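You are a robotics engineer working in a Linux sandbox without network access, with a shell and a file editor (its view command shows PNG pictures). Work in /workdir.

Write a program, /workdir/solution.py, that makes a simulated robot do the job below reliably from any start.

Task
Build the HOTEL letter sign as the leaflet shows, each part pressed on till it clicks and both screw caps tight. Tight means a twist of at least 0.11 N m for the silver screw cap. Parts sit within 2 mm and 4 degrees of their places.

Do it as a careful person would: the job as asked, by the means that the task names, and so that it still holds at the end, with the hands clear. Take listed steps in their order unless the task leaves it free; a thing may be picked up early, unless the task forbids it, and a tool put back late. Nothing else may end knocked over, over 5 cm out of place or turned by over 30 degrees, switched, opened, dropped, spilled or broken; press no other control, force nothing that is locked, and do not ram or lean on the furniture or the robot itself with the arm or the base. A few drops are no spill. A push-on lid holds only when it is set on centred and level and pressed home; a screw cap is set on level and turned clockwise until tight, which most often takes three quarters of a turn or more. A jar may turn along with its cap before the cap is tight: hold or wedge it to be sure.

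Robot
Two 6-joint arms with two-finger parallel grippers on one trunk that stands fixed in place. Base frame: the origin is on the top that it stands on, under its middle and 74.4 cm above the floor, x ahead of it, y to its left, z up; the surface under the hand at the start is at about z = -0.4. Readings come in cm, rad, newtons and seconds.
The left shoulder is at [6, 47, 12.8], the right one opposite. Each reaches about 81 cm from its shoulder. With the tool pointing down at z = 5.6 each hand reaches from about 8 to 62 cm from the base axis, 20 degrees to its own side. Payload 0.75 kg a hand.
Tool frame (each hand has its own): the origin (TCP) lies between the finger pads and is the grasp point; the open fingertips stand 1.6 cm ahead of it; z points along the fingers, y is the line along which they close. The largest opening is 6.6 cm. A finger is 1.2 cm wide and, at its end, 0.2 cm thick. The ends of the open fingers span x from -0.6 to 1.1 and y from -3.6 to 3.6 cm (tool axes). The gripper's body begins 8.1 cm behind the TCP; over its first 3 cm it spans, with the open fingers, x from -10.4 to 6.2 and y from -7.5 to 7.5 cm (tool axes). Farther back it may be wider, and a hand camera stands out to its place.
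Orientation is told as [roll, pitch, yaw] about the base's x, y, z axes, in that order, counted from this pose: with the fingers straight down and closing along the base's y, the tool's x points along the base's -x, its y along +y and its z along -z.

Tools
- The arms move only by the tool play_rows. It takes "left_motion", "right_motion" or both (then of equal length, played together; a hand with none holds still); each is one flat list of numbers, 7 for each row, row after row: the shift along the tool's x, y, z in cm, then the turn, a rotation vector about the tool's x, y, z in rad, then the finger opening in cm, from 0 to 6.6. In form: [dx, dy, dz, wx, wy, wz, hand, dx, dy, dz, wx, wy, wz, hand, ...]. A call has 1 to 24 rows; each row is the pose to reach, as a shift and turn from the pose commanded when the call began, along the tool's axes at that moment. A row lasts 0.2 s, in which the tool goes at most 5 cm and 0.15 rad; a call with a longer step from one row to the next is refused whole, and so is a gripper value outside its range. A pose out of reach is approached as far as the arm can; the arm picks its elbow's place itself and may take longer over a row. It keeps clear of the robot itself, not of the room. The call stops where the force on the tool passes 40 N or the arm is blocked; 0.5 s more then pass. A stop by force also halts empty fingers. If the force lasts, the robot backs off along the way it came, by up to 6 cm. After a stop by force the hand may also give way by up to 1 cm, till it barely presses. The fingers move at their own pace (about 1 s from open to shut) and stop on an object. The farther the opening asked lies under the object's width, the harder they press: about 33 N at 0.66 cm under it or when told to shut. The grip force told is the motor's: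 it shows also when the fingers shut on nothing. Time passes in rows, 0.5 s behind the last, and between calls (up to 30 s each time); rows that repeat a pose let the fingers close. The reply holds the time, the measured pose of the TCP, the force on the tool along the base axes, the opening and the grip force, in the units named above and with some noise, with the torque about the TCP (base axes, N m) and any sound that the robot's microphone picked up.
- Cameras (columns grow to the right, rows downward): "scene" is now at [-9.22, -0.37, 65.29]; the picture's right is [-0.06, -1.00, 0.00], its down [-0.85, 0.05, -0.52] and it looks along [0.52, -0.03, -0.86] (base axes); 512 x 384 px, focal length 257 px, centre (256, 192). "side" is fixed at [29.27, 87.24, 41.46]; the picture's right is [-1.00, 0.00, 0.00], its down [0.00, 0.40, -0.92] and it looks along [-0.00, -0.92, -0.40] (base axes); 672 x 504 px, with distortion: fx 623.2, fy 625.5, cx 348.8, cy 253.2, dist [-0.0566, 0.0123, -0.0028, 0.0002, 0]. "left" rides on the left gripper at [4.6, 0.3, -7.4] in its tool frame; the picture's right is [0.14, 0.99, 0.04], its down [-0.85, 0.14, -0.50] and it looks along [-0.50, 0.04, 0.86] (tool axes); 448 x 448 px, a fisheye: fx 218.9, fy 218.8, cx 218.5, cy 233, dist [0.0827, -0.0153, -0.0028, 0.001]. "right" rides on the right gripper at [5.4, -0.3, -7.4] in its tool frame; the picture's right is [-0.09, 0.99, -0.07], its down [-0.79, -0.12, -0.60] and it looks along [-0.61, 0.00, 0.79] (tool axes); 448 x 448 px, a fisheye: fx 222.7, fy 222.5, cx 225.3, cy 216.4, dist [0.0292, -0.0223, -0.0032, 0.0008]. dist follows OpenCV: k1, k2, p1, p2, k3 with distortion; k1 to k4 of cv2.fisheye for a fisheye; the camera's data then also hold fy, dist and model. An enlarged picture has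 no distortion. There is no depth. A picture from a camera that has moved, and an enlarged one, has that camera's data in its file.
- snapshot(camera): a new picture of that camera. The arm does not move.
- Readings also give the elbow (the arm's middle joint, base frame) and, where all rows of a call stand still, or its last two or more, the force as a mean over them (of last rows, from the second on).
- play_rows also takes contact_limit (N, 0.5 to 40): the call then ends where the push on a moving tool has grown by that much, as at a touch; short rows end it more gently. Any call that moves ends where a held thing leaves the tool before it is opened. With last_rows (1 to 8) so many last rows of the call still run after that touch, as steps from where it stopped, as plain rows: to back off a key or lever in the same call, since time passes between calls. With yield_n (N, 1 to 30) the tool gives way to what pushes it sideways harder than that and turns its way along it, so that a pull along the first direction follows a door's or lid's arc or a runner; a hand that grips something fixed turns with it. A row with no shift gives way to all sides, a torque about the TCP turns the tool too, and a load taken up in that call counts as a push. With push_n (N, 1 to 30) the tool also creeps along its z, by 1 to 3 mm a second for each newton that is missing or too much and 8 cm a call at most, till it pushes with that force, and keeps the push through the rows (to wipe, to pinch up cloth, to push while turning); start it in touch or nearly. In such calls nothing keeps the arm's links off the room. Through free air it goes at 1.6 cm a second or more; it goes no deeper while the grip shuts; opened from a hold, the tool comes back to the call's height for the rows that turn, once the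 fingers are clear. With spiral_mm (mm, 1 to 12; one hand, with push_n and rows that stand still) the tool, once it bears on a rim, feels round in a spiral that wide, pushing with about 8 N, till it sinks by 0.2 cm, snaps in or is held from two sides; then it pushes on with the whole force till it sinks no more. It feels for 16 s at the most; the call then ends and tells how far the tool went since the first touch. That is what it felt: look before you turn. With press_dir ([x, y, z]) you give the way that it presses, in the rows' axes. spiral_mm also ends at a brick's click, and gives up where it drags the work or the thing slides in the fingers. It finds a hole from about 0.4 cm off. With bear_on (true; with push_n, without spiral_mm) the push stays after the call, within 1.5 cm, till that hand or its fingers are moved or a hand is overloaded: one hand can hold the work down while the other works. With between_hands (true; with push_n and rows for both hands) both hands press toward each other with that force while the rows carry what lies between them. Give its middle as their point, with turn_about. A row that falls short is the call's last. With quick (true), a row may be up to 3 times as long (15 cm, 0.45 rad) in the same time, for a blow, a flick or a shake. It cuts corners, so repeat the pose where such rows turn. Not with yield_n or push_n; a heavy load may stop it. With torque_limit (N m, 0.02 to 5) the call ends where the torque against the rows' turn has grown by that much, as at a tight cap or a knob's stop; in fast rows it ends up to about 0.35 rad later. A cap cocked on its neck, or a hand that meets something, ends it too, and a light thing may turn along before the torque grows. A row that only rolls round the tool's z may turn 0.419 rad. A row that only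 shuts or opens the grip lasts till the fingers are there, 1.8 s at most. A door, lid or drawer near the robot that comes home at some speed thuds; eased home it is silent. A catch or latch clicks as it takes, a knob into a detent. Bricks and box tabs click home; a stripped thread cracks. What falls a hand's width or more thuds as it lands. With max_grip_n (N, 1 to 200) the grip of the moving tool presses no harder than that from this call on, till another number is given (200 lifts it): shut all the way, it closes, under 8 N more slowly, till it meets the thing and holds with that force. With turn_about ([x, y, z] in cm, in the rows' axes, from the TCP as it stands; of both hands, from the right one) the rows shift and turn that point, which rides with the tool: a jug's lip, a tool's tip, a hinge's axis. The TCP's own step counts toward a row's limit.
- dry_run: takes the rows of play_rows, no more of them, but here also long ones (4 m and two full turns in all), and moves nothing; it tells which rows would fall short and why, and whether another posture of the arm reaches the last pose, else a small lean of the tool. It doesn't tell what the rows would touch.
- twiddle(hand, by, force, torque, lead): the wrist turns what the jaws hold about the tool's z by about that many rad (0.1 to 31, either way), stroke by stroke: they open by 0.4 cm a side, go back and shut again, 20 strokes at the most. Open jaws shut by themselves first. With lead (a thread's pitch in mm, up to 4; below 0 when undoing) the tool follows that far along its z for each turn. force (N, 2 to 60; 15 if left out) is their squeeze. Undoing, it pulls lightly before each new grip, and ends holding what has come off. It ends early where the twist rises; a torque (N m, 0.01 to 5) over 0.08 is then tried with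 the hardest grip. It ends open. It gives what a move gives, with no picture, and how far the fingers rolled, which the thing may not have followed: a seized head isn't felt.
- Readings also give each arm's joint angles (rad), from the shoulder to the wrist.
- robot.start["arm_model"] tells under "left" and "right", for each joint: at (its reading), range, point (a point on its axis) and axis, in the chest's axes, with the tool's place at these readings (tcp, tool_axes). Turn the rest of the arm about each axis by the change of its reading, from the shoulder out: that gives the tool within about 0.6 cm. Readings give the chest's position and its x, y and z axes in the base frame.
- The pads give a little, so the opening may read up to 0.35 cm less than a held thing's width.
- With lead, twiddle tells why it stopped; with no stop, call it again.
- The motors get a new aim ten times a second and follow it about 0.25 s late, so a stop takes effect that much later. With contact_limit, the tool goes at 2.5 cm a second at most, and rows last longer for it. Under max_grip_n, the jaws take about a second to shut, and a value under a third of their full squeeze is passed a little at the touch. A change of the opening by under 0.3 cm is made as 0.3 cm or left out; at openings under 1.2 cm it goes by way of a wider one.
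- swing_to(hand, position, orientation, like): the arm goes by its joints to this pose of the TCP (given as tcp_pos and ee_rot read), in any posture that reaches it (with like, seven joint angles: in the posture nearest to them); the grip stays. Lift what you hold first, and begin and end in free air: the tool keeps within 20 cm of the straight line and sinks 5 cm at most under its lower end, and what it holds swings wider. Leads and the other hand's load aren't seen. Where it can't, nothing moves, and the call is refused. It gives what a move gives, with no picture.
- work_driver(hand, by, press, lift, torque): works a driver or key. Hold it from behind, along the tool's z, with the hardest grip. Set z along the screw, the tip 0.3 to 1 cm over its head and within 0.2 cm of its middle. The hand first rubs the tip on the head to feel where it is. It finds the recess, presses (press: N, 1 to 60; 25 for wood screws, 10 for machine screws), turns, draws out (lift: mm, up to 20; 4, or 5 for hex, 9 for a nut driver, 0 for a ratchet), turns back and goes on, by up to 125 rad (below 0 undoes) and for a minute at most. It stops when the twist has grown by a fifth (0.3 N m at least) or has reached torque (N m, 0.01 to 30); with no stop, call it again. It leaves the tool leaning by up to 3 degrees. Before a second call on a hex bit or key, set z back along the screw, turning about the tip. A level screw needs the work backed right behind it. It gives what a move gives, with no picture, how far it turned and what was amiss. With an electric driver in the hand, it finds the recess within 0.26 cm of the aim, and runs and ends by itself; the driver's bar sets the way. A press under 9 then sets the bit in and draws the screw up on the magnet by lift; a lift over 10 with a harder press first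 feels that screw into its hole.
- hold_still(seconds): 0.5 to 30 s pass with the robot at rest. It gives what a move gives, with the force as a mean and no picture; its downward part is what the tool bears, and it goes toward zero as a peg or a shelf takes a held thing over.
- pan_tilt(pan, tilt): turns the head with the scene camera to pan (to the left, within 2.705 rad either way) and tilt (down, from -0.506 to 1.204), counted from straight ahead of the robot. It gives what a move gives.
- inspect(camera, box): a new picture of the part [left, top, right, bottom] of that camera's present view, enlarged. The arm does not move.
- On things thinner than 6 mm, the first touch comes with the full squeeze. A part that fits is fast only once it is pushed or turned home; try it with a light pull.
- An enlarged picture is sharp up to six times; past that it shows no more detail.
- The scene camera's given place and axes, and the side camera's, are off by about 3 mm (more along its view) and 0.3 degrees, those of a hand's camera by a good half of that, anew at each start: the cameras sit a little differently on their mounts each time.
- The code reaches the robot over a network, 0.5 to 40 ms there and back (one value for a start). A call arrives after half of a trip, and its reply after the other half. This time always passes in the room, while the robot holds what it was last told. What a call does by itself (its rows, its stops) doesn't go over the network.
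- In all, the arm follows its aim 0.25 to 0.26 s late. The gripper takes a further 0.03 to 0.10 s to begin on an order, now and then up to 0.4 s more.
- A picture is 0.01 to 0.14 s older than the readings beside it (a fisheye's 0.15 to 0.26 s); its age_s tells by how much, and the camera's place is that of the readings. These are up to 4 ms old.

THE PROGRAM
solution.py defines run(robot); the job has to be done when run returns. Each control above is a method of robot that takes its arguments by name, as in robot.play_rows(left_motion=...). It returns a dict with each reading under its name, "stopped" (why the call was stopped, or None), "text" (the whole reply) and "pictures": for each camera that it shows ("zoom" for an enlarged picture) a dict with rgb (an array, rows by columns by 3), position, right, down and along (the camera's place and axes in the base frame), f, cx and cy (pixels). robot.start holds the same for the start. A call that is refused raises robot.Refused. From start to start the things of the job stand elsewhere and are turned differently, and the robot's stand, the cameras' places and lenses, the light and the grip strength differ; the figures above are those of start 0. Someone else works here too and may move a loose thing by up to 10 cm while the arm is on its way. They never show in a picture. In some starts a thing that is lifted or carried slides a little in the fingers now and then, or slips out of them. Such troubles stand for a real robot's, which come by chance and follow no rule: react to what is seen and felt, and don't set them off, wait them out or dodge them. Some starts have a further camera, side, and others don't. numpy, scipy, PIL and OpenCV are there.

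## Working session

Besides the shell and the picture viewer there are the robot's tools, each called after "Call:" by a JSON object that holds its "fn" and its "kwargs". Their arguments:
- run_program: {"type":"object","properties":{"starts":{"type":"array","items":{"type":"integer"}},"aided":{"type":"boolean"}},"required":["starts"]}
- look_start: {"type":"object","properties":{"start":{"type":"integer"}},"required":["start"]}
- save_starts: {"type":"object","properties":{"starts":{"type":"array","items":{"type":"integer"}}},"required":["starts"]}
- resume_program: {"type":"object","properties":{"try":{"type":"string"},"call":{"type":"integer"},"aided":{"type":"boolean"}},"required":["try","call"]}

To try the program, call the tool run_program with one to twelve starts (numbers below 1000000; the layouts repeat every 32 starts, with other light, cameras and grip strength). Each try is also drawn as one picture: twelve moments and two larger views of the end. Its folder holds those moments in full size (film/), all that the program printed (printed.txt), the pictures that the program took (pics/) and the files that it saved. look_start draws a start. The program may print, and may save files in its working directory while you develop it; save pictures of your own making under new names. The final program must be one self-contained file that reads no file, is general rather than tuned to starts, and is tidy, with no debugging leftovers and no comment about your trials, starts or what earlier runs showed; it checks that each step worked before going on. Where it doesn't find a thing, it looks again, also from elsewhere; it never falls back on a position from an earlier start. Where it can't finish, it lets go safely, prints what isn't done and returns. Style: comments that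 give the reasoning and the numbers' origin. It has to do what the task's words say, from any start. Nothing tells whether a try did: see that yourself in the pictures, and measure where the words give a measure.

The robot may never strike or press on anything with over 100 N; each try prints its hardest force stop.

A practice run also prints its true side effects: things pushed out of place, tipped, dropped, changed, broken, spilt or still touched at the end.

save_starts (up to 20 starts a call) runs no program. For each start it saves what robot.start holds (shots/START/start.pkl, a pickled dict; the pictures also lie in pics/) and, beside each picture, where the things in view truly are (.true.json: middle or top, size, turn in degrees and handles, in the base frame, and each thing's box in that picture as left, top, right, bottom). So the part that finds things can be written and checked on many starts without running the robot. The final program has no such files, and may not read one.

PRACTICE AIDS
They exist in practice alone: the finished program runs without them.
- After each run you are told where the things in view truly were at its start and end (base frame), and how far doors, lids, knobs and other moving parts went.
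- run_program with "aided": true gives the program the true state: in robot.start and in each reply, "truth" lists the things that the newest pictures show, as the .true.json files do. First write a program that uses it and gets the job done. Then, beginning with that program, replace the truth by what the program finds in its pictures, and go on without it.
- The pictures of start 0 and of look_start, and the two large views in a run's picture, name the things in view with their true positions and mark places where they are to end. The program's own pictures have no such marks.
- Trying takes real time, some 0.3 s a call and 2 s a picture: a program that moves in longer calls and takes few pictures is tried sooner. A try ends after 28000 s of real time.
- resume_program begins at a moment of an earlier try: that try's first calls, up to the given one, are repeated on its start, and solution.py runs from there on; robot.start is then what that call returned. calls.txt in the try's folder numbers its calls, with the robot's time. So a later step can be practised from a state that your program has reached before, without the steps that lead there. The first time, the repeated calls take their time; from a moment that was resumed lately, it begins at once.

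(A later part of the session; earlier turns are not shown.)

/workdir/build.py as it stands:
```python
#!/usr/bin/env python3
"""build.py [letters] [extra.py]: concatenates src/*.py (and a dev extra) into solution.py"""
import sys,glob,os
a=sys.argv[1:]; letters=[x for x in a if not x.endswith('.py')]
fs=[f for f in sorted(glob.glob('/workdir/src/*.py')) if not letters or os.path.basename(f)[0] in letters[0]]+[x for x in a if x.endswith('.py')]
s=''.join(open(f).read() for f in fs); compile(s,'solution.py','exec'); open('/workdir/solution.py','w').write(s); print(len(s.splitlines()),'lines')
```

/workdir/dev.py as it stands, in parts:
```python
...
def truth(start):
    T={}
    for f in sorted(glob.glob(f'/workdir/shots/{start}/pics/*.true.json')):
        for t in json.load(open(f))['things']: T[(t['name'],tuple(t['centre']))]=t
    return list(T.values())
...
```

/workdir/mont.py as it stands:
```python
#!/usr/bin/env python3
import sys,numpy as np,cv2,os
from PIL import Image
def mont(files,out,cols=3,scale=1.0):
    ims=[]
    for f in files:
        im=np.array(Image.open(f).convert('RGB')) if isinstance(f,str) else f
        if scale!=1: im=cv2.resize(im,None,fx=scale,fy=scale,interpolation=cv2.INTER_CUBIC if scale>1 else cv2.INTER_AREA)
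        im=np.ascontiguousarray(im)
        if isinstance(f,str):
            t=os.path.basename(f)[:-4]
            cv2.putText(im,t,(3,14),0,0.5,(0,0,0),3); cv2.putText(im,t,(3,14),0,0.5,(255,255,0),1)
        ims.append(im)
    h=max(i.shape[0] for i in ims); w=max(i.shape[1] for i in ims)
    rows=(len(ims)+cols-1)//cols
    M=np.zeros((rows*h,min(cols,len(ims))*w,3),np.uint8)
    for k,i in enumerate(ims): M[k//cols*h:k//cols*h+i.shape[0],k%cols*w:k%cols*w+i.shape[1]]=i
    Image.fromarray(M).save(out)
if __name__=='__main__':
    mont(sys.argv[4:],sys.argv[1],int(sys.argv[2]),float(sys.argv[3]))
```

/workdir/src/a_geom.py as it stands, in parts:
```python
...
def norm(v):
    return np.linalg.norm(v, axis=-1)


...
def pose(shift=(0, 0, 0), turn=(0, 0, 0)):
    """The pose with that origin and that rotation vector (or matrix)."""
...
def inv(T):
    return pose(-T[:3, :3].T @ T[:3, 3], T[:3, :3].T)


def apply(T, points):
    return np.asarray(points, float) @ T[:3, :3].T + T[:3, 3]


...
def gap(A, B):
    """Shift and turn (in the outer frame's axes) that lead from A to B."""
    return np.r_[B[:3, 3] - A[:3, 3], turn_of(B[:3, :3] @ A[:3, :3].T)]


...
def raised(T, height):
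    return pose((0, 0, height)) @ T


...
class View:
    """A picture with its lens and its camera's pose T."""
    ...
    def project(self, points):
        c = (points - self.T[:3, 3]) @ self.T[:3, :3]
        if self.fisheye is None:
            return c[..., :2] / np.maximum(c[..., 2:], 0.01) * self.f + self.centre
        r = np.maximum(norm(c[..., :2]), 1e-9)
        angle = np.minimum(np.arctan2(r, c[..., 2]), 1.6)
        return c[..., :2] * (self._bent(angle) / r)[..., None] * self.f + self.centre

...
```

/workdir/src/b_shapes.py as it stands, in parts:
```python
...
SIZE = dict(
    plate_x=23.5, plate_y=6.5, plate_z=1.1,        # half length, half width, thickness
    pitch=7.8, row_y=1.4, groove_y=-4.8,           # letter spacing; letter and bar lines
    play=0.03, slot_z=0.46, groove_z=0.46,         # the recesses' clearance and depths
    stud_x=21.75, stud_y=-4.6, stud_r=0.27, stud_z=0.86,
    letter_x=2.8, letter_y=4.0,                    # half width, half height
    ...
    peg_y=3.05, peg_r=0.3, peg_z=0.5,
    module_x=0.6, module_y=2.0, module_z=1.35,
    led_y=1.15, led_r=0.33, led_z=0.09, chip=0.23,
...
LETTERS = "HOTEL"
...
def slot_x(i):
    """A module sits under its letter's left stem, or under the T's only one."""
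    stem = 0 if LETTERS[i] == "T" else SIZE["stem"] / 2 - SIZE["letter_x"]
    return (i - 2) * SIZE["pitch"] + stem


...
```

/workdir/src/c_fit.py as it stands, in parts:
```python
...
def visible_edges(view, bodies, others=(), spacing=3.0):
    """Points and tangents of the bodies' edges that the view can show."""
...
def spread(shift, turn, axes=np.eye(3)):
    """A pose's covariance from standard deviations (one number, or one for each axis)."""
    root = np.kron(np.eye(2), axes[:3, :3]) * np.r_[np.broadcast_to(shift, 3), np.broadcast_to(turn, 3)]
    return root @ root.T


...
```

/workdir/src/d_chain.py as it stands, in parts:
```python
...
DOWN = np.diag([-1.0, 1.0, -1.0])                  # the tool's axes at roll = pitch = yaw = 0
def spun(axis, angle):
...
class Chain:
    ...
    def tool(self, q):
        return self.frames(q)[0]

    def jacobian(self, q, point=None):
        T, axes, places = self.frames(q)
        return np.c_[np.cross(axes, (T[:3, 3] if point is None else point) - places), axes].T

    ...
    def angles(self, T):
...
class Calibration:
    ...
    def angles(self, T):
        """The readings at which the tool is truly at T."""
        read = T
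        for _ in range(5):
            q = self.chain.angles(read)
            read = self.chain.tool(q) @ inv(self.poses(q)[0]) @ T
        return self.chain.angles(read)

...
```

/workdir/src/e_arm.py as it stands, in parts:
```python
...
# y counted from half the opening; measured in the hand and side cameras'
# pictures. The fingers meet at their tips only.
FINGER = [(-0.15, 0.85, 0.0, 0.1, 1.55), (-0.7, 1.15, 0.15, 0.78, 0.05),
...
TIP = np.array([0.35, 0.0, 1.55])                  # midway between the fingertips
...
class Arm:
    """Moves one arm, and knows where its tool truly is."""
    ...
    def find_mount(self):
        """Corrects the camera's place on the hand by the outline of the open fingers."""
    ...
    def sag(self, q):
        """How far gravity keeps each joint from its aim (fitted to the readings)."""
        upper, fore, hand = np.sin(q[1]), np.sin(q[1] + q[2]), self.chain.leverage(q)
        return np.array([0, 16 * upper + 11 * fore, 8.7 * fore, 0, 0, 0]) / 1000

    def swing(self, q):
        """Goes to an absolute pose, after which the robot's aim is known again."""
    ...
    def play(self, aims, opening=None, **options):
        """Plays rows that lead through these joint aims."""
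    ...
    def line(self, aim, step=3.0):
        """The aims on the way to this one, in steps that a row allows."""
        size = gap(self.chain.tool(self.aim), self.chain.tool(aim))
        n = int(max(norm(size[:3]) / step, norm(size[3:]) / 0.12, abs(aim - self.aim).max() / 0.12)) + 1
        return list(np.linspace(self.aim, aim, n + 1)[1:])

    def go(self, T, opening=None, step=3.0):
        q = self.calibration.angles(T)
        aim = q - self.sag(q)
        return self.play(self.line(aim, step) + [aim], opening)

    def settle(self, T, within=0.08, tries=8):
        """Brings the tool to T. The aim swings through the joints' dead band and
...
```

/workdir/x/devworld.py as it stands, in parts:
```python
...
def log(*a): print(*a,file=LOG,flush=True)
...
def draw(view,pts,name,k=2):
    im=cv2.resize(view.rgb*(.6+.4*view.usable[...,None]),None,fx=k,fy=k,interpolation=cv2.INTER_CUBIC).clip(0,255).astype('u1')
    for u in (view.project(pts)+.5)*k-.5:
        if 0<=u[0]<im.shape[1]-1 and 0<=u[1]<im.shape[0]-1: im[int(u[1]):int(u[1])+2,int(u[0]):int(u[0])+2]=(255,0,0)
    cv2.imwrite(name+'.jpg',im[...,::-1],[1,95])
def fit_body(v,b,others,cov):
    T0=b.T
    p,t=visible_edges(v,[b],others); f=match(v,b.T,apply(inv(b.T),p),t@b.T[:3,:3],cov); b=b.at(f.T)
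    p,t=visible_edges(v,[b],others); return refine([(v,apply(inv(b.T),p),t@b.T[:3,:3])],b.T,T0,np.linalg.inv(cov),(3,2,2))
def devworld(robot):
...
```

```bash
cd /workdir && cat runs/007_start8/log.txt; head -38 runs/007_start5/log.txt | cut -c1-170; ./mont.py v/a.png 2 .7 runs/007_start5/look*.jpg
```

```text
plate 0.9702408350520594 [29.721 18.957  1.939] [-0.    -0.003] 0.9666666666666666
[np.float64(0.93), np.float64(0.98), np.float64(0.91), np.float64(0.93), np.float64(0.97), np.float64(0.92), np.float64(0.96), np.float64(0.96), np.float64(0.92), np.float64(0.93), np.float64(0.92), np.float64(0.99), np.float64(0.99), np.float64(0.94), np.float64(0.99), np.float64(0.7)]
True [ 0.009 -0.086  0.281  0.     0.     0.   ]
1 high 0.94 1043 [-0.322  0.362  0.162 -0.041  0.026  0.045] 1.18 scale 0.0014
(0, array([ 0.046,  0.025,  0.002,  0.002, -0.002, -0.001])) lag [ 0.782 -0.17   0.252 -3.003  1.595  1.172] [ 0.    28.934 28.434 -0.325 -0.028  0.   ]
2 x 0.92 773 [-0.02  -0.128 -0.099  0.001 -0.001 -0.001] 0.73 scale 0.004
(0, array([ 0.041, -0.028,  0.017,  0.   ,  0.001,  0.001])) lag [-0.903 -1.868  2.992  1.013 -2.122  0.156] [ 0.    35.026 27.627 -0.323 -0.015  0.   ]
3 x 0.93 1103 [-0.202 -0.183 -0.171 -0.003 -0.001 -0.001] 0.74 scale 0.0036
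(5, array([ 0.072,  0.014,  0.047, -0.   ,  0.002,  0.002])) lag [-0.742 -0.801  5.804  0.943 -0.244  3.589] [ 0.    30.067 28.99   1.888  2.187 -0.   ]
4 x 0.92 1049 [-0.085 -0.073 -0.022 -0.001 -0.002  0.003] 0.72 scale 0.004
(3, array([ 0.042, -0.012, -0.035,  0.   ,  0.001,  0.   ])) lag [ 0.618 -2.975  2.27   2.394 -2.843 -1.324] [ 0.    30.642 23.636  2.373 -2.676 -0.   ]
5 x 0.93 907 [-0.019 -0.048 -0.038  0.001  0.002  0.001] 0.74 scale 0.0044
(4, array([ 0.022, -0.018,  0.036, -0.003, -0.003,  0.   ])) lag [ 0.971  1.283 -0.287 -4.733  1.785  2.674] [ 0.    26.825 25.541 -3.474 -1.198  0.   ]
6 x 0.94 743 [-0.083 -0.224  0.035  0.    -0.002 -0.002] 0.85 scale 0.001
(0, array([ 0.056,  0.022, -0.075,  0.001,  0.   ,  0.   ])) lag [-1.499 -2.968  0.393 -0.527  2.165 -0.943] [ 0.    28.313 23.241 -0.215 -0.031 -0.   ]
7 x 0.93 313 [-0.06  -0.064 -0.035 -0.001 -0.002 -0.   ] 0.61 scale 0.0016
8 low 0.95 517 [ 0.009 -0.019 -0.005  0.    -0.003  0.   ] 0.6 scale 0.0018
0 None F [-0.48 -0.05  1.  ] tip [ 0.145 -0.076  0.278] turn [-0.005 -0.01   0.004] 0.96 
    q-aim [-0.296 -8.178 -2.396  0.915  0.675 -5.388] true-q [ 0.496 -0.533  1.413 -0.955 -0.388  1.667] tau [-0.06  -0.186 -0.022 -0.055  0.141 -0.027]
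4 None F [0.75 0.13 1.31] tip [ 0.091 -0.04   0.145] turn [-0.005 -0.01   0.005] 0.96 
    q-aim [  0.152 -10.219  -2.644   1.462  -3.127  -4.273] true-q [ 0.28  -0.972  1.272 -0.12  -0.65   0.509] tau [ 0.102 -0.48  -0.568  0.117 -0.162  0.048]
8 None F [1.01 0.05 5.34] tip [-0.014  0.038  0.016] turn [-0.004 -0.006  0.005] 0.95 
    q-aim [ -0.789 -12.309  -3.635   4.153  -4.993  -5.89 ] true-q [ 2.003 -1.606  2.033 -2.12  -0.027  3.333] tau [ 0.154 -1.502 -1.438  0.116 -0.057  0.023]
14 None F [ 0.76  0.26 11.86] tip [-0.014  0.034  0.015] turn [-0.002 -0.004  0.006] 0.96 
    q-aim [  0.316 -17.05  -11.322   4.627  -1.778  -4.235] true-q [ 0.995 -1.663  1.792 -0.303  0.247  1.429] tau [ 0.184 -3.53  -2.994  0.168 -0.176 -0.003]
20 None F [ 0.85  0.12 17.53] tip [-0.014  0.036  0.017] turn [-0.003 -0.004  0.006] 0.96 
    q-aim [ -0.052 -23.931 -16.671   7.988  -2.042  -5.033] true-q [ 1.597 -1.46   1.463 -1.307  0.87   2.669] tau [ 0.135 -5.039 -4.23   0.187 -0.081  0.031]
28 None F [ 1.    1.17 21.97] tip [-0.013  0.035  0.015] turn [-0.005 -0.003  0.006] 0.96 
    q-aim [  1.5   -32.389 -24.355   8.623  -1.791  -1.521] true-q [ 1.717 -1.614  1.353 -1.332  1.226  2.691] tau [ 0.448 -6.315 -5.106  0.384 -0.025 -0.011]
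36 None F [ 1.86  1.76 28.24] tip [-0.013  0.029  0.016] turn [-0.006 -0.003  0.008] 0.96 
    q-aim [  2.687 -41.521 -31.607   9.959  -2.045  -0.842] true-q [ 1.116 -1.048  0.671 -0.447  2.267  1.692] tau [ 0.626 -8.167 -6.715  0.608 -0.126  0.089]
20 None F [ 0.72  0.77 17.06] tip [-0.012  0.03   0.014] turn [-0.006 -0.001  0.008] 0.96 
    q-aim [  3.707 -23.647 -16.729   1.489  -2.02    0.978] true-q [ 0.872 -0.841  0.567 -0.222  2.027  0.701] tau [ 0.268 -4.833 -3.905  0.281  0.045  0.032]
0 None F [-0.54  0.37 -0.45] tip [-0.004  0.102  0.017] turn [-0.    -0.002  0.002] 0.96 
    q-aim [ 2.583 -2.126  2.245  0.339  0.051  1.748] true-q [ 0.232 -0.954  1.249 -1.132 -0.452  0.157] tau [-0.009  0.17   0.341 -0.047  0.109  0.01 ]
t: 139.3
left_tcp_pos: [29.67, 31.04, 3.59]
left_ee_rot: [0.033, -0.014, -0.07]
left_contact_force: [0.3, 0.6, -0.9]
left_mean force: [-0.54, 0.37, -0.45]
left_ft_torque: [-0.06, 0.02, -0.01]
left_gripper_width: 0.0
left_grasp_force: 23.7
left_joint angles: [0.618, -0.009, 0.0, 2.279, -0.045, 0.878, 0.578]
left_elbow: [10.61, 43.7, 42.89]
right_tcp_pos: [25.12, -46.95, 25.76]
right_ee_rot: [0.0, 0.012, 0.004]
right_contact_force: [2.4, 0.3, 2.2]
right_mean force: [2.0, 0.2, 1.66]
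right_ft_torque: [-0.03, -0.05, 0.02]
right_gripper_width: 6.6
right_grasp_force: 0.0
right_joint angles: [0.002, -0.541, 0.0, 1.974, 0.0, 1.721, -0.002]
right_elbow: [-4.28, -46.99, 41.6]
left joints allow a turn about the tool's z of: [3.491, -2.443]
chest position: [0.0, 0.02, 12.81]
chest axes: [[1.0, 0.0, 0.0], [0.0, 1.0, 0.0], [0.0, 0.0, 1.0]]
head pan, tilt: [0.002, 1.002]
9 low 0.96 519 [-0.017  0.05   0.009 -0.002  0.    -0.001] 0.61 scale 0.0018
push8 None F [-1.4   1.24  8.99] tip [ 0.236 -0.134  0.014] turn [-0.009 -0.014  0.003] 0.94 
    q-aim [ -0.284   3.921   6.596   1.625 -25.815  -5.424] true-q [-1.835  0.616  0.123  2.181 -0.516 -1.939] tau [ 0.099 -2.263 -1.191  0.036  0.518 -0.025]
push20 None F [-4.99  3.59 21.06] tip [ 0.236 -0.115  0.02 ] turn [-0.011 -0.012  0.003] 0.94 
    q-aim [  1.103   3.776   7.182  -0.575 -27.395  -2.621] true-q [-0.438  0.674 -0.564  0.426  1.781  0.722] tau [ 0.008 -5.158 -2.11  -0.01   1.537  0.05 ]
t: 180.9
left_tcp_pos: [29.89, 30.79, 3.59]
left_ee_rot: [0.022, -0.026, -0.066]
left_contact_force: [-5.4, 3.7, 21.2]
left_mean force: [-4.99, 3.59, 21.06]
left_ft_torque: [0.08, 0.38, -0.04]
left_gripper_width: 0.0
left_grasp_force: 23.6
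left_joint angles: [0.62, -0.009, 0.0, 2.279, -0.044, 0.862, 0.581]
left_elbow: [10.58, 43.71, 42.89]
right_tcp_pos: [25.12, -46.95, 25.76]
right_ee_rot: [0.0, 0.012, 0.004]
right_contact_force: [1.9, -0.3, 1.3]
right_mean force: [1.73, 0.31, 1.42]
right_ft_torque: [-0.02, -0.04, 0.02]
right_gripper_width: 6.6
right_grasp_force: 0.1
right_joint angles: [0.002, -0.541, 0.0, 1.974, 0.0, 1.721, -0.002]
right_elbow: [-4.28, -46.99, 41.6]
left joints allow a turn about the tool's z of: [3.491, -2.443]
chest position: [0.0, 0.02, 12.81]
chest axes: [[1.0, 0.0, 0.0002], [0.0, 1.0, 0.0002], [-0.0002, -0.0002, 1.0]]
head pan, tilt: [0.002, 1.002]
up None F [-0.3 -0.2 -1.7] tip [-0.247  0.183  2.075] turn [0.006 0.012 0.003] 0.93 
    q-aim [ 0.94   7.784 10.402 -1.337 -5.252 -0.989] true-q [  1.051  10.72    5.936  -1.019 -16.46    0.826] tau [-0.095  0.447  0.417 -0.031 -0.025 -0.002]
plate 0.944396218757501 [26.761  2.611  1.708] [ 0.001 -0.003] 0.9944444444444444
[np.float64(0.96), np.float64(0.99), np.float64(0.93), np.float64(0.98), np.float64(0.98), np.float64(0.95), np.float64(0.96), np.float64(0.98), np.float64(1.0), np.float
True [ 0.259  0.092 -0.068  0.     0.     0.   ]
1 high 0.93 833 [-0.19   1.491  0.503 -0.003  0.045  0.026] 1.17 scale 0.0015
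(3, array([-0.055,  0.009, -0.002,  0.   ,  0.001, -0.   ])) lag [ 0.465 -0.995  1.52   1.463 -2.127 -0.86 ] [ 0.    33.644 28.638 -0.297  0.169  0.   ]
2 x 0.96 805 [ 0.149 -0.078  0.078  0.001  0.001  0.004] 0.72 scale 0.0012
(1, array([-0.033, -0.019, -0.056, -0.002,  0.001,  0.   ])) lag [-0.447  0.383 -0.216  1.     3.329 -0.674] [ 0.    47.459 29.27  -0.314  0.156 -0.   ]
3 x 0.91 757 [-0.222 -0.026 -0.487 -0.002 -0.003  0.   ] 0.67 scale 0.0026
(3, array([ 0.024, -0.007,  0.011,  0.001, -0.001,  0.   ])) lag [ 0.828  0.182  4.373 -7.358  1.936  4.842] [ 0.    37.186 30.186  0.256  3.862  0.   ]
4 x 0.96 884 [-0.053 -0.072  0.031  0.     0.002  0.001] 0.75 scale 0.0011
(1, array([ 0.045,  0.008, -0.   , -0.   ,  0.002,  0.001])) lag [-0.944 -0.913  0.302  4.25  -1.771 -1.005] [ 0.    38.085 26.105  3.078 -1.168 -0.   ]
5 x 0.93 897 [ 0.04   0.017 -0.035 -0.     0.001  0.003] 0.78 scale 0.001
(0, array([ 0.043, -0.008, -0.03 ,  0.005, -0.002, -0.005])) lag [ 1.019 -2.24   0.609 -4.344 -1.035 -3.142] [ 0.    39.382 25.922 -3.442 -1.729  0.   ]
6 x 0.93 726 [-0.092 -0.053 -0.141  0.004 -0.007  0.   ] 0.67 scale 0.0013
(1, array([-0.045,  0.031, -0.094,  0.001,  0.005,  0.003])) lag [ 0.006 -1.809 -0.186  3.067  1.816 -1.899] [ 0.    38.537 25.139 -0.203  0.177 -0.   ]
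7 x 0.94 540 [-0.002 -0.027 -0.031 -0.002  0.001 -0.   ] 0.72 scale 0.0016
8 low 0.96 576 [-0.004  0.027  0.008  0.003 -0.    -0.001] 0.62 scale 0.0014
0 None F [ 0.52 -1.22  0.81] tip [ 0.078 -0.174  0.334] turn [-0.009 -0.005  0.003] 0.95 
    q-aim [ 0.137 -7.201 -2.411 -3.442 -1.508 -2.568] true-q [-0.17   0.166  0.412  1.374 -2.384 -0.813] tau [-0.023 -0.382 -0.634 -0.011 -0.21  -0.028]
4 None F [-0.45  0.7   1.06] tip [0.006 0.073 0.086] turn [ 0.002 -0.001  0.002] 0.96 
    q-aim [ 0.365 -8.209 -3.971  1.392  1.514 -0.676] true-q [-0.022 -0.402  0.954  0.148 -2.168 -1.95 ] tau [-0.071 -0.324  0.048  0.042  0.169  0.051]
8 None F [ 0.5  -0.39  4.15] tip [-0.003  0.085  0.033] turn [ 0.001 -0.002  0.002] 0.95 
    q-aim [  0.918 -14.638  -5.392   1.47   -2.831   0.484] true-q [-0.896  0.123  0.24   1.946 -1.318 -3.829] tau [ 0.046 -1.72  -1.309  0.051 -0.186  0.047]
14 None F [ 1.05 -0.26  9.86] tip [-0.003  0.086  0.033] turn [ 0.001 -0.002  0.002] 0.95 
    q-aim [  0.565 -23.3   -12.159   3.351  -3.11    0.13 ] true-q [-0.486 -0.035  0.492  1.831 -1.475 -3.422] tau [ 0.328 -3.813 -2.659  0.125 -0.095 -0.018]
20 None F [ 0.4  -0.58 16.59] tip [-0.002  0.087  0.033] turn [ 0.    -0.001  0.002] 0.95 
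    q-aim [  1.205 -31.456 -19.376   3.123  -2.427  -0.006] true-q [-0.273 -0.758  1.299  2.13  -2.77  -1.633] tau [ 0.066 -6.592 -4.505  0.092 -0.282 -0.042]
28 None F [ 1.2  -0.84 22.7 ] tip [-0.002  0.084  0.033] turn [-0.    -0.001  0.002] 0.95 
    q-aim [  0.853 -43.042 -28.34    5.629  -2.824  -0.36 ] true-q [ 0.273 -0.795  1.345  1.649 -2.762 -0.867] tau [ 0.239 -9.039 -6.277  0.249 -0.439  0.008]
36 None F [ 1.38 -1.09 29.8 ] tip [-0.003  0.089  0.032] turn [-0.001  0.     0.002] 0.96 
    q-aim [  1.781 -54.796 -37.092   5.358  -3.171   2.178] true-q [-0.175 -0.943  1.669  3.493 -3.214 -2.597] tau [  0.213 -11.704  -8.051   0.29   -0.408   0.051]
20 None F [ 0.54 -0.28 18.56] tip [-0.002  0.088  0.033] turn [-0.001  0.001  0.002] 0.95 
    q-aim [  2.362 -31.388 -19.538   0.346  -2.237   2.766] true-q [-0.169 -0.841  1.52   2.237 -2.987 -2.003] tau [ 0.151 -7.343 -4.931  0.136 -0.254 -0.022]
0 None F [-0.15  0.09  1.7 ] tip [-0.003  0.086  0.032] turn [ 0.001 -0.002  0.002] 0.96 
    q-aim [ 0.019 -1.903  1.748  0.222  0.024 -2.124] true-q [ 0.328 -0.721  1.613 -0.01  -3.279 -0.494] tau [-0.064 -0.716 -0.441 -0.039 -0.049  0.027]
t: 122.3
left_tcp_pos: [24.87, 13.05, 3.18]
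left_ee_rot: [0.0, -0.037, -0.05]
```

View /workdir/v/a.png

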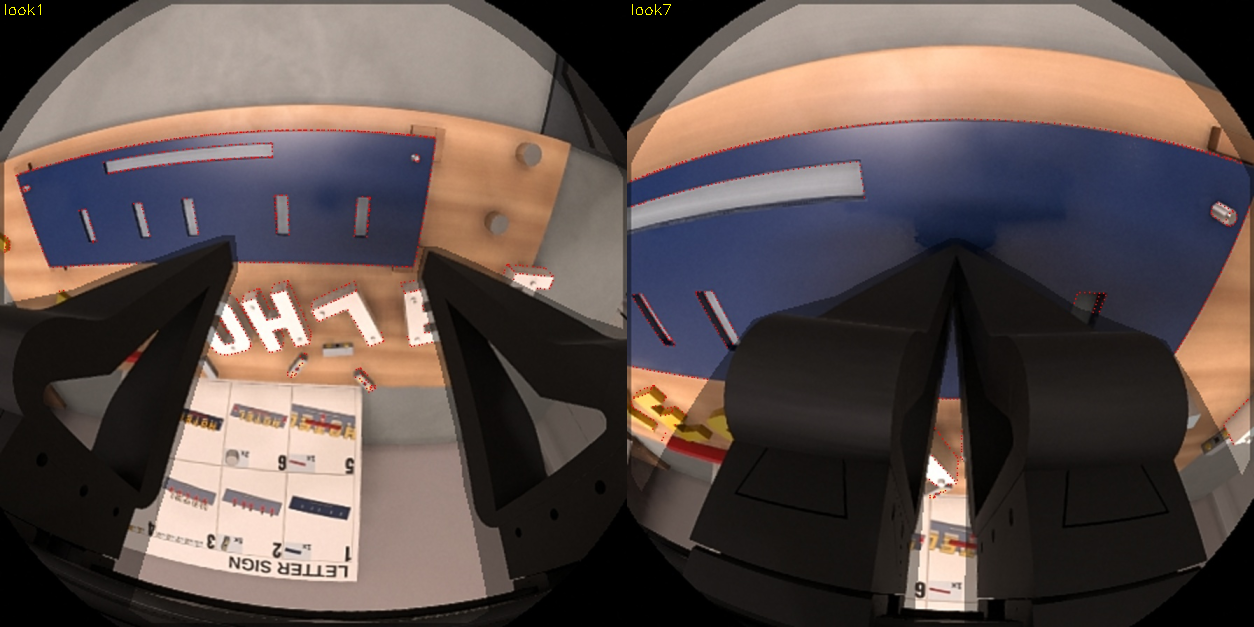

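```bash
cd /workdir
cat > x/place.py <<'E'

def run(robot):
    v,B,k,S=devworld(robot); pl=B[0]
    arm=Arm(robot,'left',v.T[:3,3]); n=[0]
    def look(tag,held=None,show=False):
        L=[b for b in B if b is not held]
        h=arm.look(L,[held] if held else []); n[0]+=1
        log(n[0],tag,round(h.fit.score,2),int(h.fit.count),h.surprise[:3])
        return h
    def show(h,tag): draw(h,visible_edges(h,B)[0],'%02d%s'%(n[0],tag))
    P=apply(pl.T,[-12,-2,0])
    D=lambda p,yaw=0,lean=0:pose(p,spun('z',yaw)@spun('y',lean)@DOWN)
    arm.swing(arm.chain.angles(D(P+[0,0,20]))); arm.find_mount(); look('high')
    K=np.array([43,265,227,10,37,10.])*80
    def side(p):
        s=View(robot.start['pictures']['side']); u=s.project(p); robot.inspect(camera='side',box=[u[0]-56,u[1]-50,u[0]+56,u[1]+34])
    def job(b,seat,c,w,depth):
        Gs=[pose(np.array(c)*k,spun('z',a)@DOWN)@pose(-TIP) for a in(np.pi/2,-np.pi/2)]
        G=min(Gs,key=lambda G:max(abs(arm.chain.angles(T@G)[5]) for T in(b.T,seat)))
        arm.go(raised(b.T@G,6),6.6); arm.go(raised(b.T@G,3.5)); h=look('pre')
        f=fit_body(h,b,[o for o in B if o is not b],spread((.15,.15,.03),(.005,.005,.03))); log(' part',round(f.score,2),int(f.count),gap(b.T,f.T)); b.T=f.T
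        arm.go(raised(b.T@G,1.6),w*k+1); arm.settle(raised(b.T@G,1.6),.15); arm.settle(b.T@G,.12)
        r=arm.play([arm.aim],0); log(' grip',arm.width,w*k,r['left_grasp_force'])
        H=inv(G); arm.go(raised(b.T@G,6),step=1.5); arm.go(raised(seat@G,6))
        for i in range(2):
            arm.settle(raised(seat,depth+.35)@inv(H),.15 if i==0 else .08); b.T=arm.T@H; h=look('over',b); b.T=arm.T@H
            f=fit_body(h,b,[],spread((.15,.05,.15),(.03,.05,.02),arm.T)); log(' held',round(f.score,2),int(f.count),gap(H,inv(arm.T)@f.T),f.error); H=inv(arm.T)@f.T; b.T=f.T
        show(h,'over'); T=seat@inv(H); arm.settle(raised(T,depth+.15),.06); side(seat[:3,3])
        def rep(tag,r): log('  ',tag,r['stopped'],'F',r.get('left_mean force'),'off',gap(np.eye(4),inv(seat)@arm.T@H),arm.width,[l for l in r['text'].split('\n') if not l.startswith(('left','right','chest','head','t:'))],[x for x in r if x not in robot.start and 'left' not in x and 'right' not in x])
        q=arm.calibration.angles(T)
        rep('start',arm.reply)
        for F in (0,3,6,10,15,20,25,30):
            aim=q-arm.sag(q)+arm.chain.jacobian(q,apply(arm.chain.tool(q),TIP))[2]*-F/K
            rep(F,arm.play(arm.line(aim,.15)+[aim]*3))
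        side(seat[:3,3])
        aim=arm.q-arm.sag(arm.q); arm.play(arm.line(aim,1)+[aim]); arm.play([aim]*2,w*k+.8); arm.go(raised(T,3),step=1); arm.play([arm.aim]*3,6.6)
        b.T=seat; h=look('after',b); f=fit_body(h,b,[o for o in B if o is not b],spread(.15,.03)); log(' final',round(f.score,2),int(f.count),gap(np.eye(4),inv(seat)@f.T),f.error); b.T=f.T; show(h,'after')
        arm.go(raised(T,6))
    sh=arm.chain.shoulder; far=lambda b:norm((b.T[:3,3]-sh)[:2])
    M=sorted([b for b in B if b.kind=='module'],key=far)
    F=min([b for b in B if b.kind=='face' and norm((apply(pl.T,[slot_x(LETTERS.index(b.letter)),1.4,0])-sh)[:2])<56],key=far); L=F.letter; i=LETTERS.index(L); log(L,far(F))
    s=SIZE
    for m,j in zip(M,(i,(i+1)%3)): job(m,pl.T@pose(np.array([slot_x(j),s['row_y'],s['module_z']/2-s['slot_z']])*k),(0,0,0.05),1.2,.46)
    cx,w={'H':(0,5.6),'O':(0,5.6),'T':(0,1.9),'E':(-.3,5),'L':(-1.85,1.9)}[L]
    job([b for b in B if b.kind=='block' and b.letter==L][0],pl.T@pose(np.array([(i-2)*s['pitch'],s['row_y'],1.1])*k),(cx,0,-.1),w,.9)
    if far(F)<58: job(F,pl.T@pose(np.array([(i-2)*s['pitch'],s['row_y'],2.7])*k),(cx,0,-.15),w,.5)
E
./build.py abcde x/devworld.py x/place.py; python3 - <<'E'
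from dev import *
for s in range(32):
    T=truth(s); d=lambda t:np.hypot(t['centre'][0]-6,t['centre'][1]-47)
    f=min([t for t in T if 'face' in t['name']],key=d)
    if d(f)<58: print(s,f['name'],round(d(f)),[round(d(t)) for t in T if 'module' in t['name'] and not t['tilt']],[(round(d(t)),t['tilt']) for t in T if 'block' in t['name'] and t['name'][13]==f['name'][14]])
E
```

```text
916 lines
8 yellow letter h face 54 [52, 51, 50, 56, 53] [(43, 0)]
```

Call:
{"fn": "run_program", "kwargs": {"starts": [8,5], "aided": true}}

```text
start 8: the program ran to its end; ended at 372 s after 171 calls; force stops 0; side effects: none; picture: runs/008_start8/film.png
truly, at the start (base frame, cm): grey light module middle [58.2, 50.6, 1.6], turned 43.0 degrees; grey light module middle [56.0, 38.7, 1.6], turned 99.0 degrees; grey light module middle [54.3, 32.8, 1.6], turned -95.0 degrees; grey light module middle [55.4, 20.1, 1.6], turned -6.0 degrees; grey light module middle [50.2, 17.9, 1.6], turned -146.0 degrees; white letter h block middle [44.1, 26.5, 2.2], turned -97.0 degrees; white letter o block middle [42.5, 17.9, 2.2], turned -139.0 degrees; white letter t block middle [41.6, 52.9, 2.2], turned 137.0 degrees; white letter e block middle [44.3, 43.1, 2.2], turned -104.0 degrees; white letter l block middle [46.1, 35.2, 2.2], turned 89.0 degrees; yellow letter h face middle [43.8, 8.8, 1.4], turned 81.0 degrees; yellow letter o face middle [40.9, 0.5, 1.4], turned 61.0 degrees; yellow letter t face middle [34.5, -17.6, 1.4], turned -23.0 degrees; yellow letter e face middle [20.5, -14.2, 1.4], turned 134.0 degrees; yellow letter l face middle [40.1, -7.1, 1.4], turned -97.0 degrees; red light bar middle [51.4, 1.4, 1.7], turned 83.0 degrees
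truly, at the end (base frame, cm): grey light module middle [58.2, 50.6, 1.6], turned 43.0 degrees; grey light module middle [32.5, 27.7, 3.1], turned -96.0 degrees; grey light module middle [53.2, 24.4, 1.6], turned -70.0 degrees; grey light module middle [55.4, 20.1, 1.6], turned -6.0 degrees; grey light module middle [50.2, 17.9, 1.6], turned -146.0 degrees; white letter h block middle [33.0, 33.6, 3.8], turned -95.0 degrees; white letter o block middle [42.5, 17.9, 2.2], turned -139.0 degrees; white letter t block middle [41.6, 52.9, 2.2], turned 137.0 degrees; white letter e block middle [44.3, 43.1, 2.2], turned -104.0 degrees; white letter l block middle [46.1, 35.2, 2.2], turned 89.0 degrees; yellow letter h face middle [33.0, 33.5, 5.1], turned -95.0 degrees; yellow letter o face middle [40.9, 0.5, 1.4], turned 61.0 degrees; yellow letter t face middle [34.5, -17.6, 1.4], turned -23.0 degrees; yellow letter e face middle [20.5, -14.1, 1.4], turned 134.0 degrees; yellow letter l face middle [40.1, -7.1, 1.4], turned -97.0 degrees; red light bar middle [51.4, 1.4, 1.7], turned 83.0 degrees

start 5: the program ran to its end; ended at 233 s after 120 calls; force stops 0; side effects: none; picture: runs/008_start5/film.png
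truly, at the start (base frame, cm): grey light module middle [41.1, 40.1, 1.0], turned -3.0 degrees; grey light module middle [50.9, 22.9, 1.1], turned 132.0 degrees; grey light module middle [45.4, 18.5, 1.0], turned -173.0 degrees; grey light module middle [48.8, 13.2, 1.1], turned 64.0 degrees; grey light module middle [51.1, -0.1, 1.0], turned -85.0 degrees; white letter h block middle [40.7, 10.7, 1.7], turned 112.0 degrees; white letter o block middle [42.3, 3.8, 1.7], turned -69.0 degrees; white letter t block middle [35.1, 39.7, 1.7], turned 93.0 degrees; white letter e block middle [38.0, 28.5, 1.7], turned 109.0 degrees; white letter l block middle [40.2, 19.1, 1.7], turned -57.0 degrees; yellow letter h face middle [46.2, -36.0, 0.9], turned -2.0 degrees; yellow letter o face middle [43.3, -4.1, 0.9], turned 120.0 degrees; yellow letter t face middle [29.1, -33.3, 0.9], turned 141.0 degrees; yellow letter e face middle [43.2, -14.7, 0.9], turned 114.0 degrees; yellow letter l face middle [44.0, -22.5, 0.9], turned 51.0 degrees; red light bar middle [50.3, -12.5, 1.2], turned 94.0 degrees
truly, at the end (base frame, cm): grey light module middle [41.1, 40.1, 1.0], turned 179.0 degrees; grey light module middle [28.0, 11.3, 1.8], turned -87.0 degrees; grey light module middle [45.4, 18.5, 1.0], turned -173.0 degrees; grey light module middle [28.5, 1.9, 1.9], turned -87.0 degrees; grey light module middle [51.1, 0.0, 1.0], turned -89.0 degrees; white letter h block middle [40.6, 10.7, 1.7], turned 112.0 degrees; white letter o block middle [28.1, 9.5, 2.9], turned -87.0 degrees; white letter t block middle [35.1, 39.7, 1.7], turned 93.0 degrees; white letter e block middle [38.0, 28.5, 1.7], turned 109.0 degrees; white letter l block middle [40.2, 19.1, 1.7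], turned -57.0 degrees; yellow letter h face middle [46.2, -35.9, 0.9], turned -2.0 degrees; yellow letter o face middle [43.3, -4.1, 0.9], turned 120.0 degrees; yellow letter t face middle [29.1, -33.3, 0.9], turned 141.0 degrees; yellow letter e face middle [43.1, -14.7, 0.9], turned 114.0 degrees; yellow letter l face middle [44.0, -22.5, 0.9], turned 51.0 degrees; red light bar middle [50.3, -12.5, 1.2], turned 94.0 degrees
```

```bash
cd /workdir && cat runs/008_start8/log.txt | tail -n +3 | cut -c1-200; ls runs/008_start8 runs/008_start8/pics | grep -v json | tr '\n' ' '
```

```text
1 high 0.94 1049 [-0.319  0.45   0.177]
H 53.32112440488769
2 pre 0.84 535 [-0.237 -0.446 -0.439]
 part 0.52 51 [-0.008 -0.225 -0.     0.001 -0.     0.018]
 grip 0.0 1.16 23.1
3 over 0.94 400 [ 0.015 -0.252 -0.216]
 held 0.48 17 [ 0.192 -0.018  0.035 -0.006 -0.008 -0.001] [0.105 0.517 0.315 0.53  0.054 0.146]
4 over 0.91 391 [-0.051 -0.013 -0.034]
 held 0.44 15 [ 0.034  0.001  0.001  0.001  0.033 -0.001] [0.099 0.602 0.353 0.624 0.069 0.151]
   start None F None off [-0.041  0.014  0.534 -0.001  0.     0.   ] 0.0 [] []
   0 None F [0.47, -0.47, 1.36] off [ 0.038  0.293  0.445  0.015 -0.003 -0.001] 0.0 [] []
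   3 None F [0.44, 0.22, 1.43] off [-0.008  0.136  0.192  0.006 -0.002 -0.002] 0.0 [] []
   6 None F [0.44, -0.06, 1.53] off [-0.083 -0.058 -0.046  0.001  0.001 -0.001] 0.0 [] []
   10 None F [-0.03, 0.11, 0.79] off [-0.071 -0.492 -0.489 -0.017 -0.     0.002] 0.0 [] []
   15 None F [0.63, 0.49, 1.02] off [-0.108 -0.649 -0.656 -0.024  0.004  0.011] 0.0 [] []
   20 None F [0.95, 0.28, 6.04] off [-0.159 -0.728 -0.723 -0.027  0.004  0.011] 0.0 [] []
   25 None F [1.72, 1.21, 13.97] off [-0.157 -0.727 -0.729 -0.029 -0.001  0.011] 0.0 [] []
   30 None F [2.29, 1.21, 18.28] off [-0.147 -0.726 -0.729 -0.029 -0.001  0.011] 0.0 [] []
5 after 0.41 206 [ 0.013 -0.092  0.035]
 final 0.34 24 [-0.068 -0.248 -0.024  0.012 -0.012 -0.01 ] [0.297 0.028 0.515 0.048 0.138 0.032]
6 pre 0.91 323 [-0.051  0.022  0.048]
 part 0.98 46 [ 0.004 -0.028 -0.004 -0.     0.     0.003]
 grip 1.05 1.16 33.3
7 over 0.61 325 [-0.478  0.    -0.145]
 held 0.88 65 [-0.066  0.011 -0.037  0.005  0.004 -0.003] [0.025 0.046 0.048 0.066 0.013 0.011]
8 over 0.64 328 [ 0.041  0.048 -0.034]
 held 0.83 76 [ 0.015 -0.014 -0.026  0.011  0.036 -0.007] [0.027 0.012 0.049 0.016 0.011 0.01 ]
   start None F None off [ 0.115  0.047  0.688  0.004 -0.003  0.001] 1.05 [] []
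   0 None F [-2.11, 1.01, 9.7] off [ 0.122  0.081  0.688  0.006 -0.003  0.002] 1.05 [] []
   3 None F [-1.83, 1.4, 14.74] off [ 0.124  0.084  0.68   0.013 -0.006  0.002] 1.05 [] []
   6 None F [-2.3, 1.63, 17.63] off [ 0.137  0.086  0.682  0.013 -0.008  0.002] 1.05 [] []
   10 None F [-1.99, 2.06, 20.47] off [ 0.136  0.097  0.682  0.013 -0.008  0.002] 1.05 [] []
   15 None F [-2.24, 1.4, 25.25] off [ 0.146  0.098  0.662  0.013 -0.008  0.002] 1.05 [] []
   20 None F [-2.49, 1.78, 29.6] off [ 0.158  0.103  0.644  0.015 -0.01   0.002] 1.05 [] []
   25 None F [-1.2, 1.14, 33.06] off [ 0.168  0.129  0.545  0.016 -0.012  0.005] 1.05 [] []
   30 None F [-0.77, 0.86, 35.63] off [ 0.187  0.133  0.426  0.016 -0.012  0.005] 1.05 [] []
9 after 0.67 437 [-0.09   0.062  0.041]
 final 0.82 44 [ 0.195 -0.17   0.278 -0.037  0.002 -0.014] [0.068 0.119 0.127 0.174 0.039 0.018]
10 pre 0.92 970 [ 0.052 -0.056  0.082]
 part 0.98 245 [-0.003 -0.002 -0.019 -0.003  0.001 -0.   ]
 grip 5.3 5.413333333333332 32.6
11 over 0.72 372 [-0.135 -0.052 -0.019]
 held 0.95 209 [-0.09  -0.001 -0.063  0.002  0.003  0.002] [0.005 0.004 0.011 0.005 0.003 0.001]
12 over 0.71 358 [-0.023 -0.01  -0.029]
 held 0.96 211 [ 0.    -0.001  0.     0.001 -0.     0.   ] [0.005 0.004 0.011 0.005 0.003 0.001]
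   start None F None off [ 0.009 -0.05   1.079 -0.002 -0.001 -0.002] 5.3 [] []
   0 None F [-1.12, 0.39, 7.39] off [ 0.093  0.196  0.582  0.01  -0.005 -0.001] 5.3 [] []
   3 None F [-0.13, -0.32, 10.21] off [ 0.093  0.211  0.543  0.012 -0.007 -0.003] 5.3 [] []
   6 None F [0.61, -0.26, 15.45] off [ 0.093  0.211  0.543  0.012 -0.007 -0.003] 5.3 [] []
   10 None F [0.31, -0.16, 17.27] off [ 0.118  0.202  0.491  0.013 -0.003 -0.001] 5.3 [] []
   15 None F [1.18, -0.94, 20.23] off [ 0.137  0.228  0.422  0.014 -0.005 -0.001] 5.3 [] []
   20 None F [1.19, 0.51, 26.54] off [ 0.138  0.218  0.412  0.014 -0.005 -0.001] 5.3 [] []
   25 None F [0.59, 1.67, 30.79] off [ 0.151  0.219  0.404  0.013 -0.007 -0.001] 5.3 [] []
   30 None F [2.03, 0.42, 35.48] off [ 0.155  0.194  0.338  0.012 -0.014  0.003] 5.3 [] []
13 after 0.73 464 [-0.024 -0.001  0.072]
 final 0.96 246 [ 0.124  0.171  0.526  0.004  0.013 -0.   ] [0.007 0.005 0.015 0.005 0.004 0.002]
14 pre 0.85 958 [ 0.285 -0.031 -0.027]
 part 0.98 183 [ 0.014  0.007 -0.05   0.001 -0.004 -0.004]
 grip 5.3 5.413333333333332 33.2
15 over 0.68 431 [-0.041 -0.039  0.051]
 held 0.94 137 [-0.03   0.008  0.177 -0.026  0.008 -0.01 ] [0.011 0.005 0.015 0.008 0.004 0.002]
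16 over 0.67 443 [-0.042 -0.011 -0.045]
 held 0.98 153 [-0.016 -0.005 -0.065  0.003 -0.016  0.005] [0.01  0.005 0.014 0.007 0.004 0.002]
   start None F None off [ 0.021 -0.042  0.613 -0.002  0.001 -0.002] 5.3 [] []
   0 None F [-0.99, -0.15, 9.45] off [ 0.093  0.153  0.623  0.008 -0.002 -0.002] 5.3 [] []
   3 None F [0.09, -0.03, 11.72] off [ 0.094  0.161  0.582  0.012 -0.005 -0.001] 5.3 [] []
   6 None F [0.21, 0.4, 14.55] off [ 0.103  0.165  0.572  0.014 -0.005 -0.001] 5.3 [] []
   10 None F [-0.45, -0.05, 17.27] off [ 0.093  0.164  0.542  0.014 -0.005 -0.001] 5.3 [] []
   15 None F [0.2, -0.22, 20.42] off [ 0.104  0.147  0.432  0.014 -0.005 -0.003] 5.3 ['heard: snap'] ['heard']
   20 None F [-0.52, 0.57, 26.4] off [ 0.104  0.147  0.422  0.014 -0.005 -0.001] 5.3 [] []
   25 None F [-0.04, 0.88, 29.19] off [ 0.088  0.14   0.343  0.015 -0.007  0.001] 5.3 [] []
   30 None F [1.73, 0.16, 31.19] off [ 0.092  0.12   0.215  0.013 -0.007  0.001] 5.3 [] []
17 after 0.68 529 [0.051 0.032 0.09 ]
 final 0.98 131 [ 0.057  0.141  0.567 -0.002  0.01  -0.005] [0.014 0.006 0.021 0.013 0.006 0.003]
runs/008_start8: 04over.jpg 05after.jpg 08over.jpg 09after.jpg 12over.jpg 13after.jpg 16over.jpg 17after.jpg calls.txt film film.png log.txt pics printed.txt solution.py  runs/008_start8/pics: 000_left.png 000_right.png 000_scene.png 000_side.png 004_scene.png 005_zoom.png 006_zoom.png 007_zoom.png 008_zoom.png 009_zoom.png 010_zoom.png 011_zoom.png 012_zoom.png 014_left.png 016_left.png 017_left.png 021_left.png 032_left.png 034_left.png 040_zoom.png 051_zoom.png 058_left.png 063_left.png 077_left.png 082_left.png 095_zoom.png 106_zoom.png 111_left.png 117_left.png 128_left.png 133_left.png 138_zoom.png 148_zoom.png 153_left.png 159_left.png 177_left.png 186_left.png 190_zoom.png 199_zoom.png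 205_left.png 
```

```bash
cd /workdir && grep -E "snap|final|pre|part|after|start" runs/008_start5/log.txt | cut -c1-150; R=runs/008_start8; python3 - <<'E'
from dev import *
R='runs/008_start8/'
ims=[cv2.resize(np.array(Image.open(R+f).convert('RGB')),(440,440) if 'zoom' not in f else (440,330),interpolation=cv2.INTER_AREA) for f in ['pics/021_left.png','04over.jpg','08over.jpg','pics/095_zoom.png','pics/106_zoom.png','pics/148_zoom.png']]
mont(ims,'v/a.png',3)
E
```

```text
2 pre 0.92 602 [ 0.433  0.376 -0.375]
 part 0.92 40 [ 0.001 -0.017 -0.002  0.    -0.    -0.003]
   start None F None off [-0.007 -0.019  0.613 -0.     0.002 -0.001] 1.08 [] []
   15 None F [1.31, -0.36, 16.68] off [ 0.019 -0.092  0.079 -0.007 -0.005  0.006] 1.08 ['heard: snap'] ['heard']
5 after 0.96 698 [ 0.002  0.001 -0.011]
 final 0.98 43 [-0.     0.019  0.009  0.002  0.001  0.008] [0.168 0.11  0.281 0.156 0.077 0.015]
6 pre 0.94 557 [-0.048  0.045 -0.016]
 part 1.0 43 [-0.    -0.006 -0.002  0.     0.     0.002]
   start None F None off [-0.027  0.003  0.543  0.002 -0.    -0.001] 1.08 [] []
9 after 0.9 581 [ 0.022 -0.035 -0.038]
 final 0.76 37 [-0.427 -0.096 -0.038 -0.004 -0.015 -0.017] [0.053 0.128 0.113 0.183 0.027 0.019]
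10 pre 0.9 863 [0.159 0.05  0.135]
 part 0.96 156 [-0.026 -0.014 -0.013 -0.001  0.003  0.   ]
   start None F None off [ 0.006  0.039  1.053  0.002 -0.003 -0.001] 5.46 [] []
   30 None F [4.08, -5.78, 25.47] off [-0.098 -0.215 -0.792 -0.014  0.003  0.008] 5.48 ['heard: snap'] ['heard']
13 after 0.89 545 [ 0.048  0.018 -0.042]
 final 0.99 185 [-0.064 -0.025  0.038  0.004 -0.003  0.01 ] [0.01  0.006 0.019 0.008 0.006 0.003]
```

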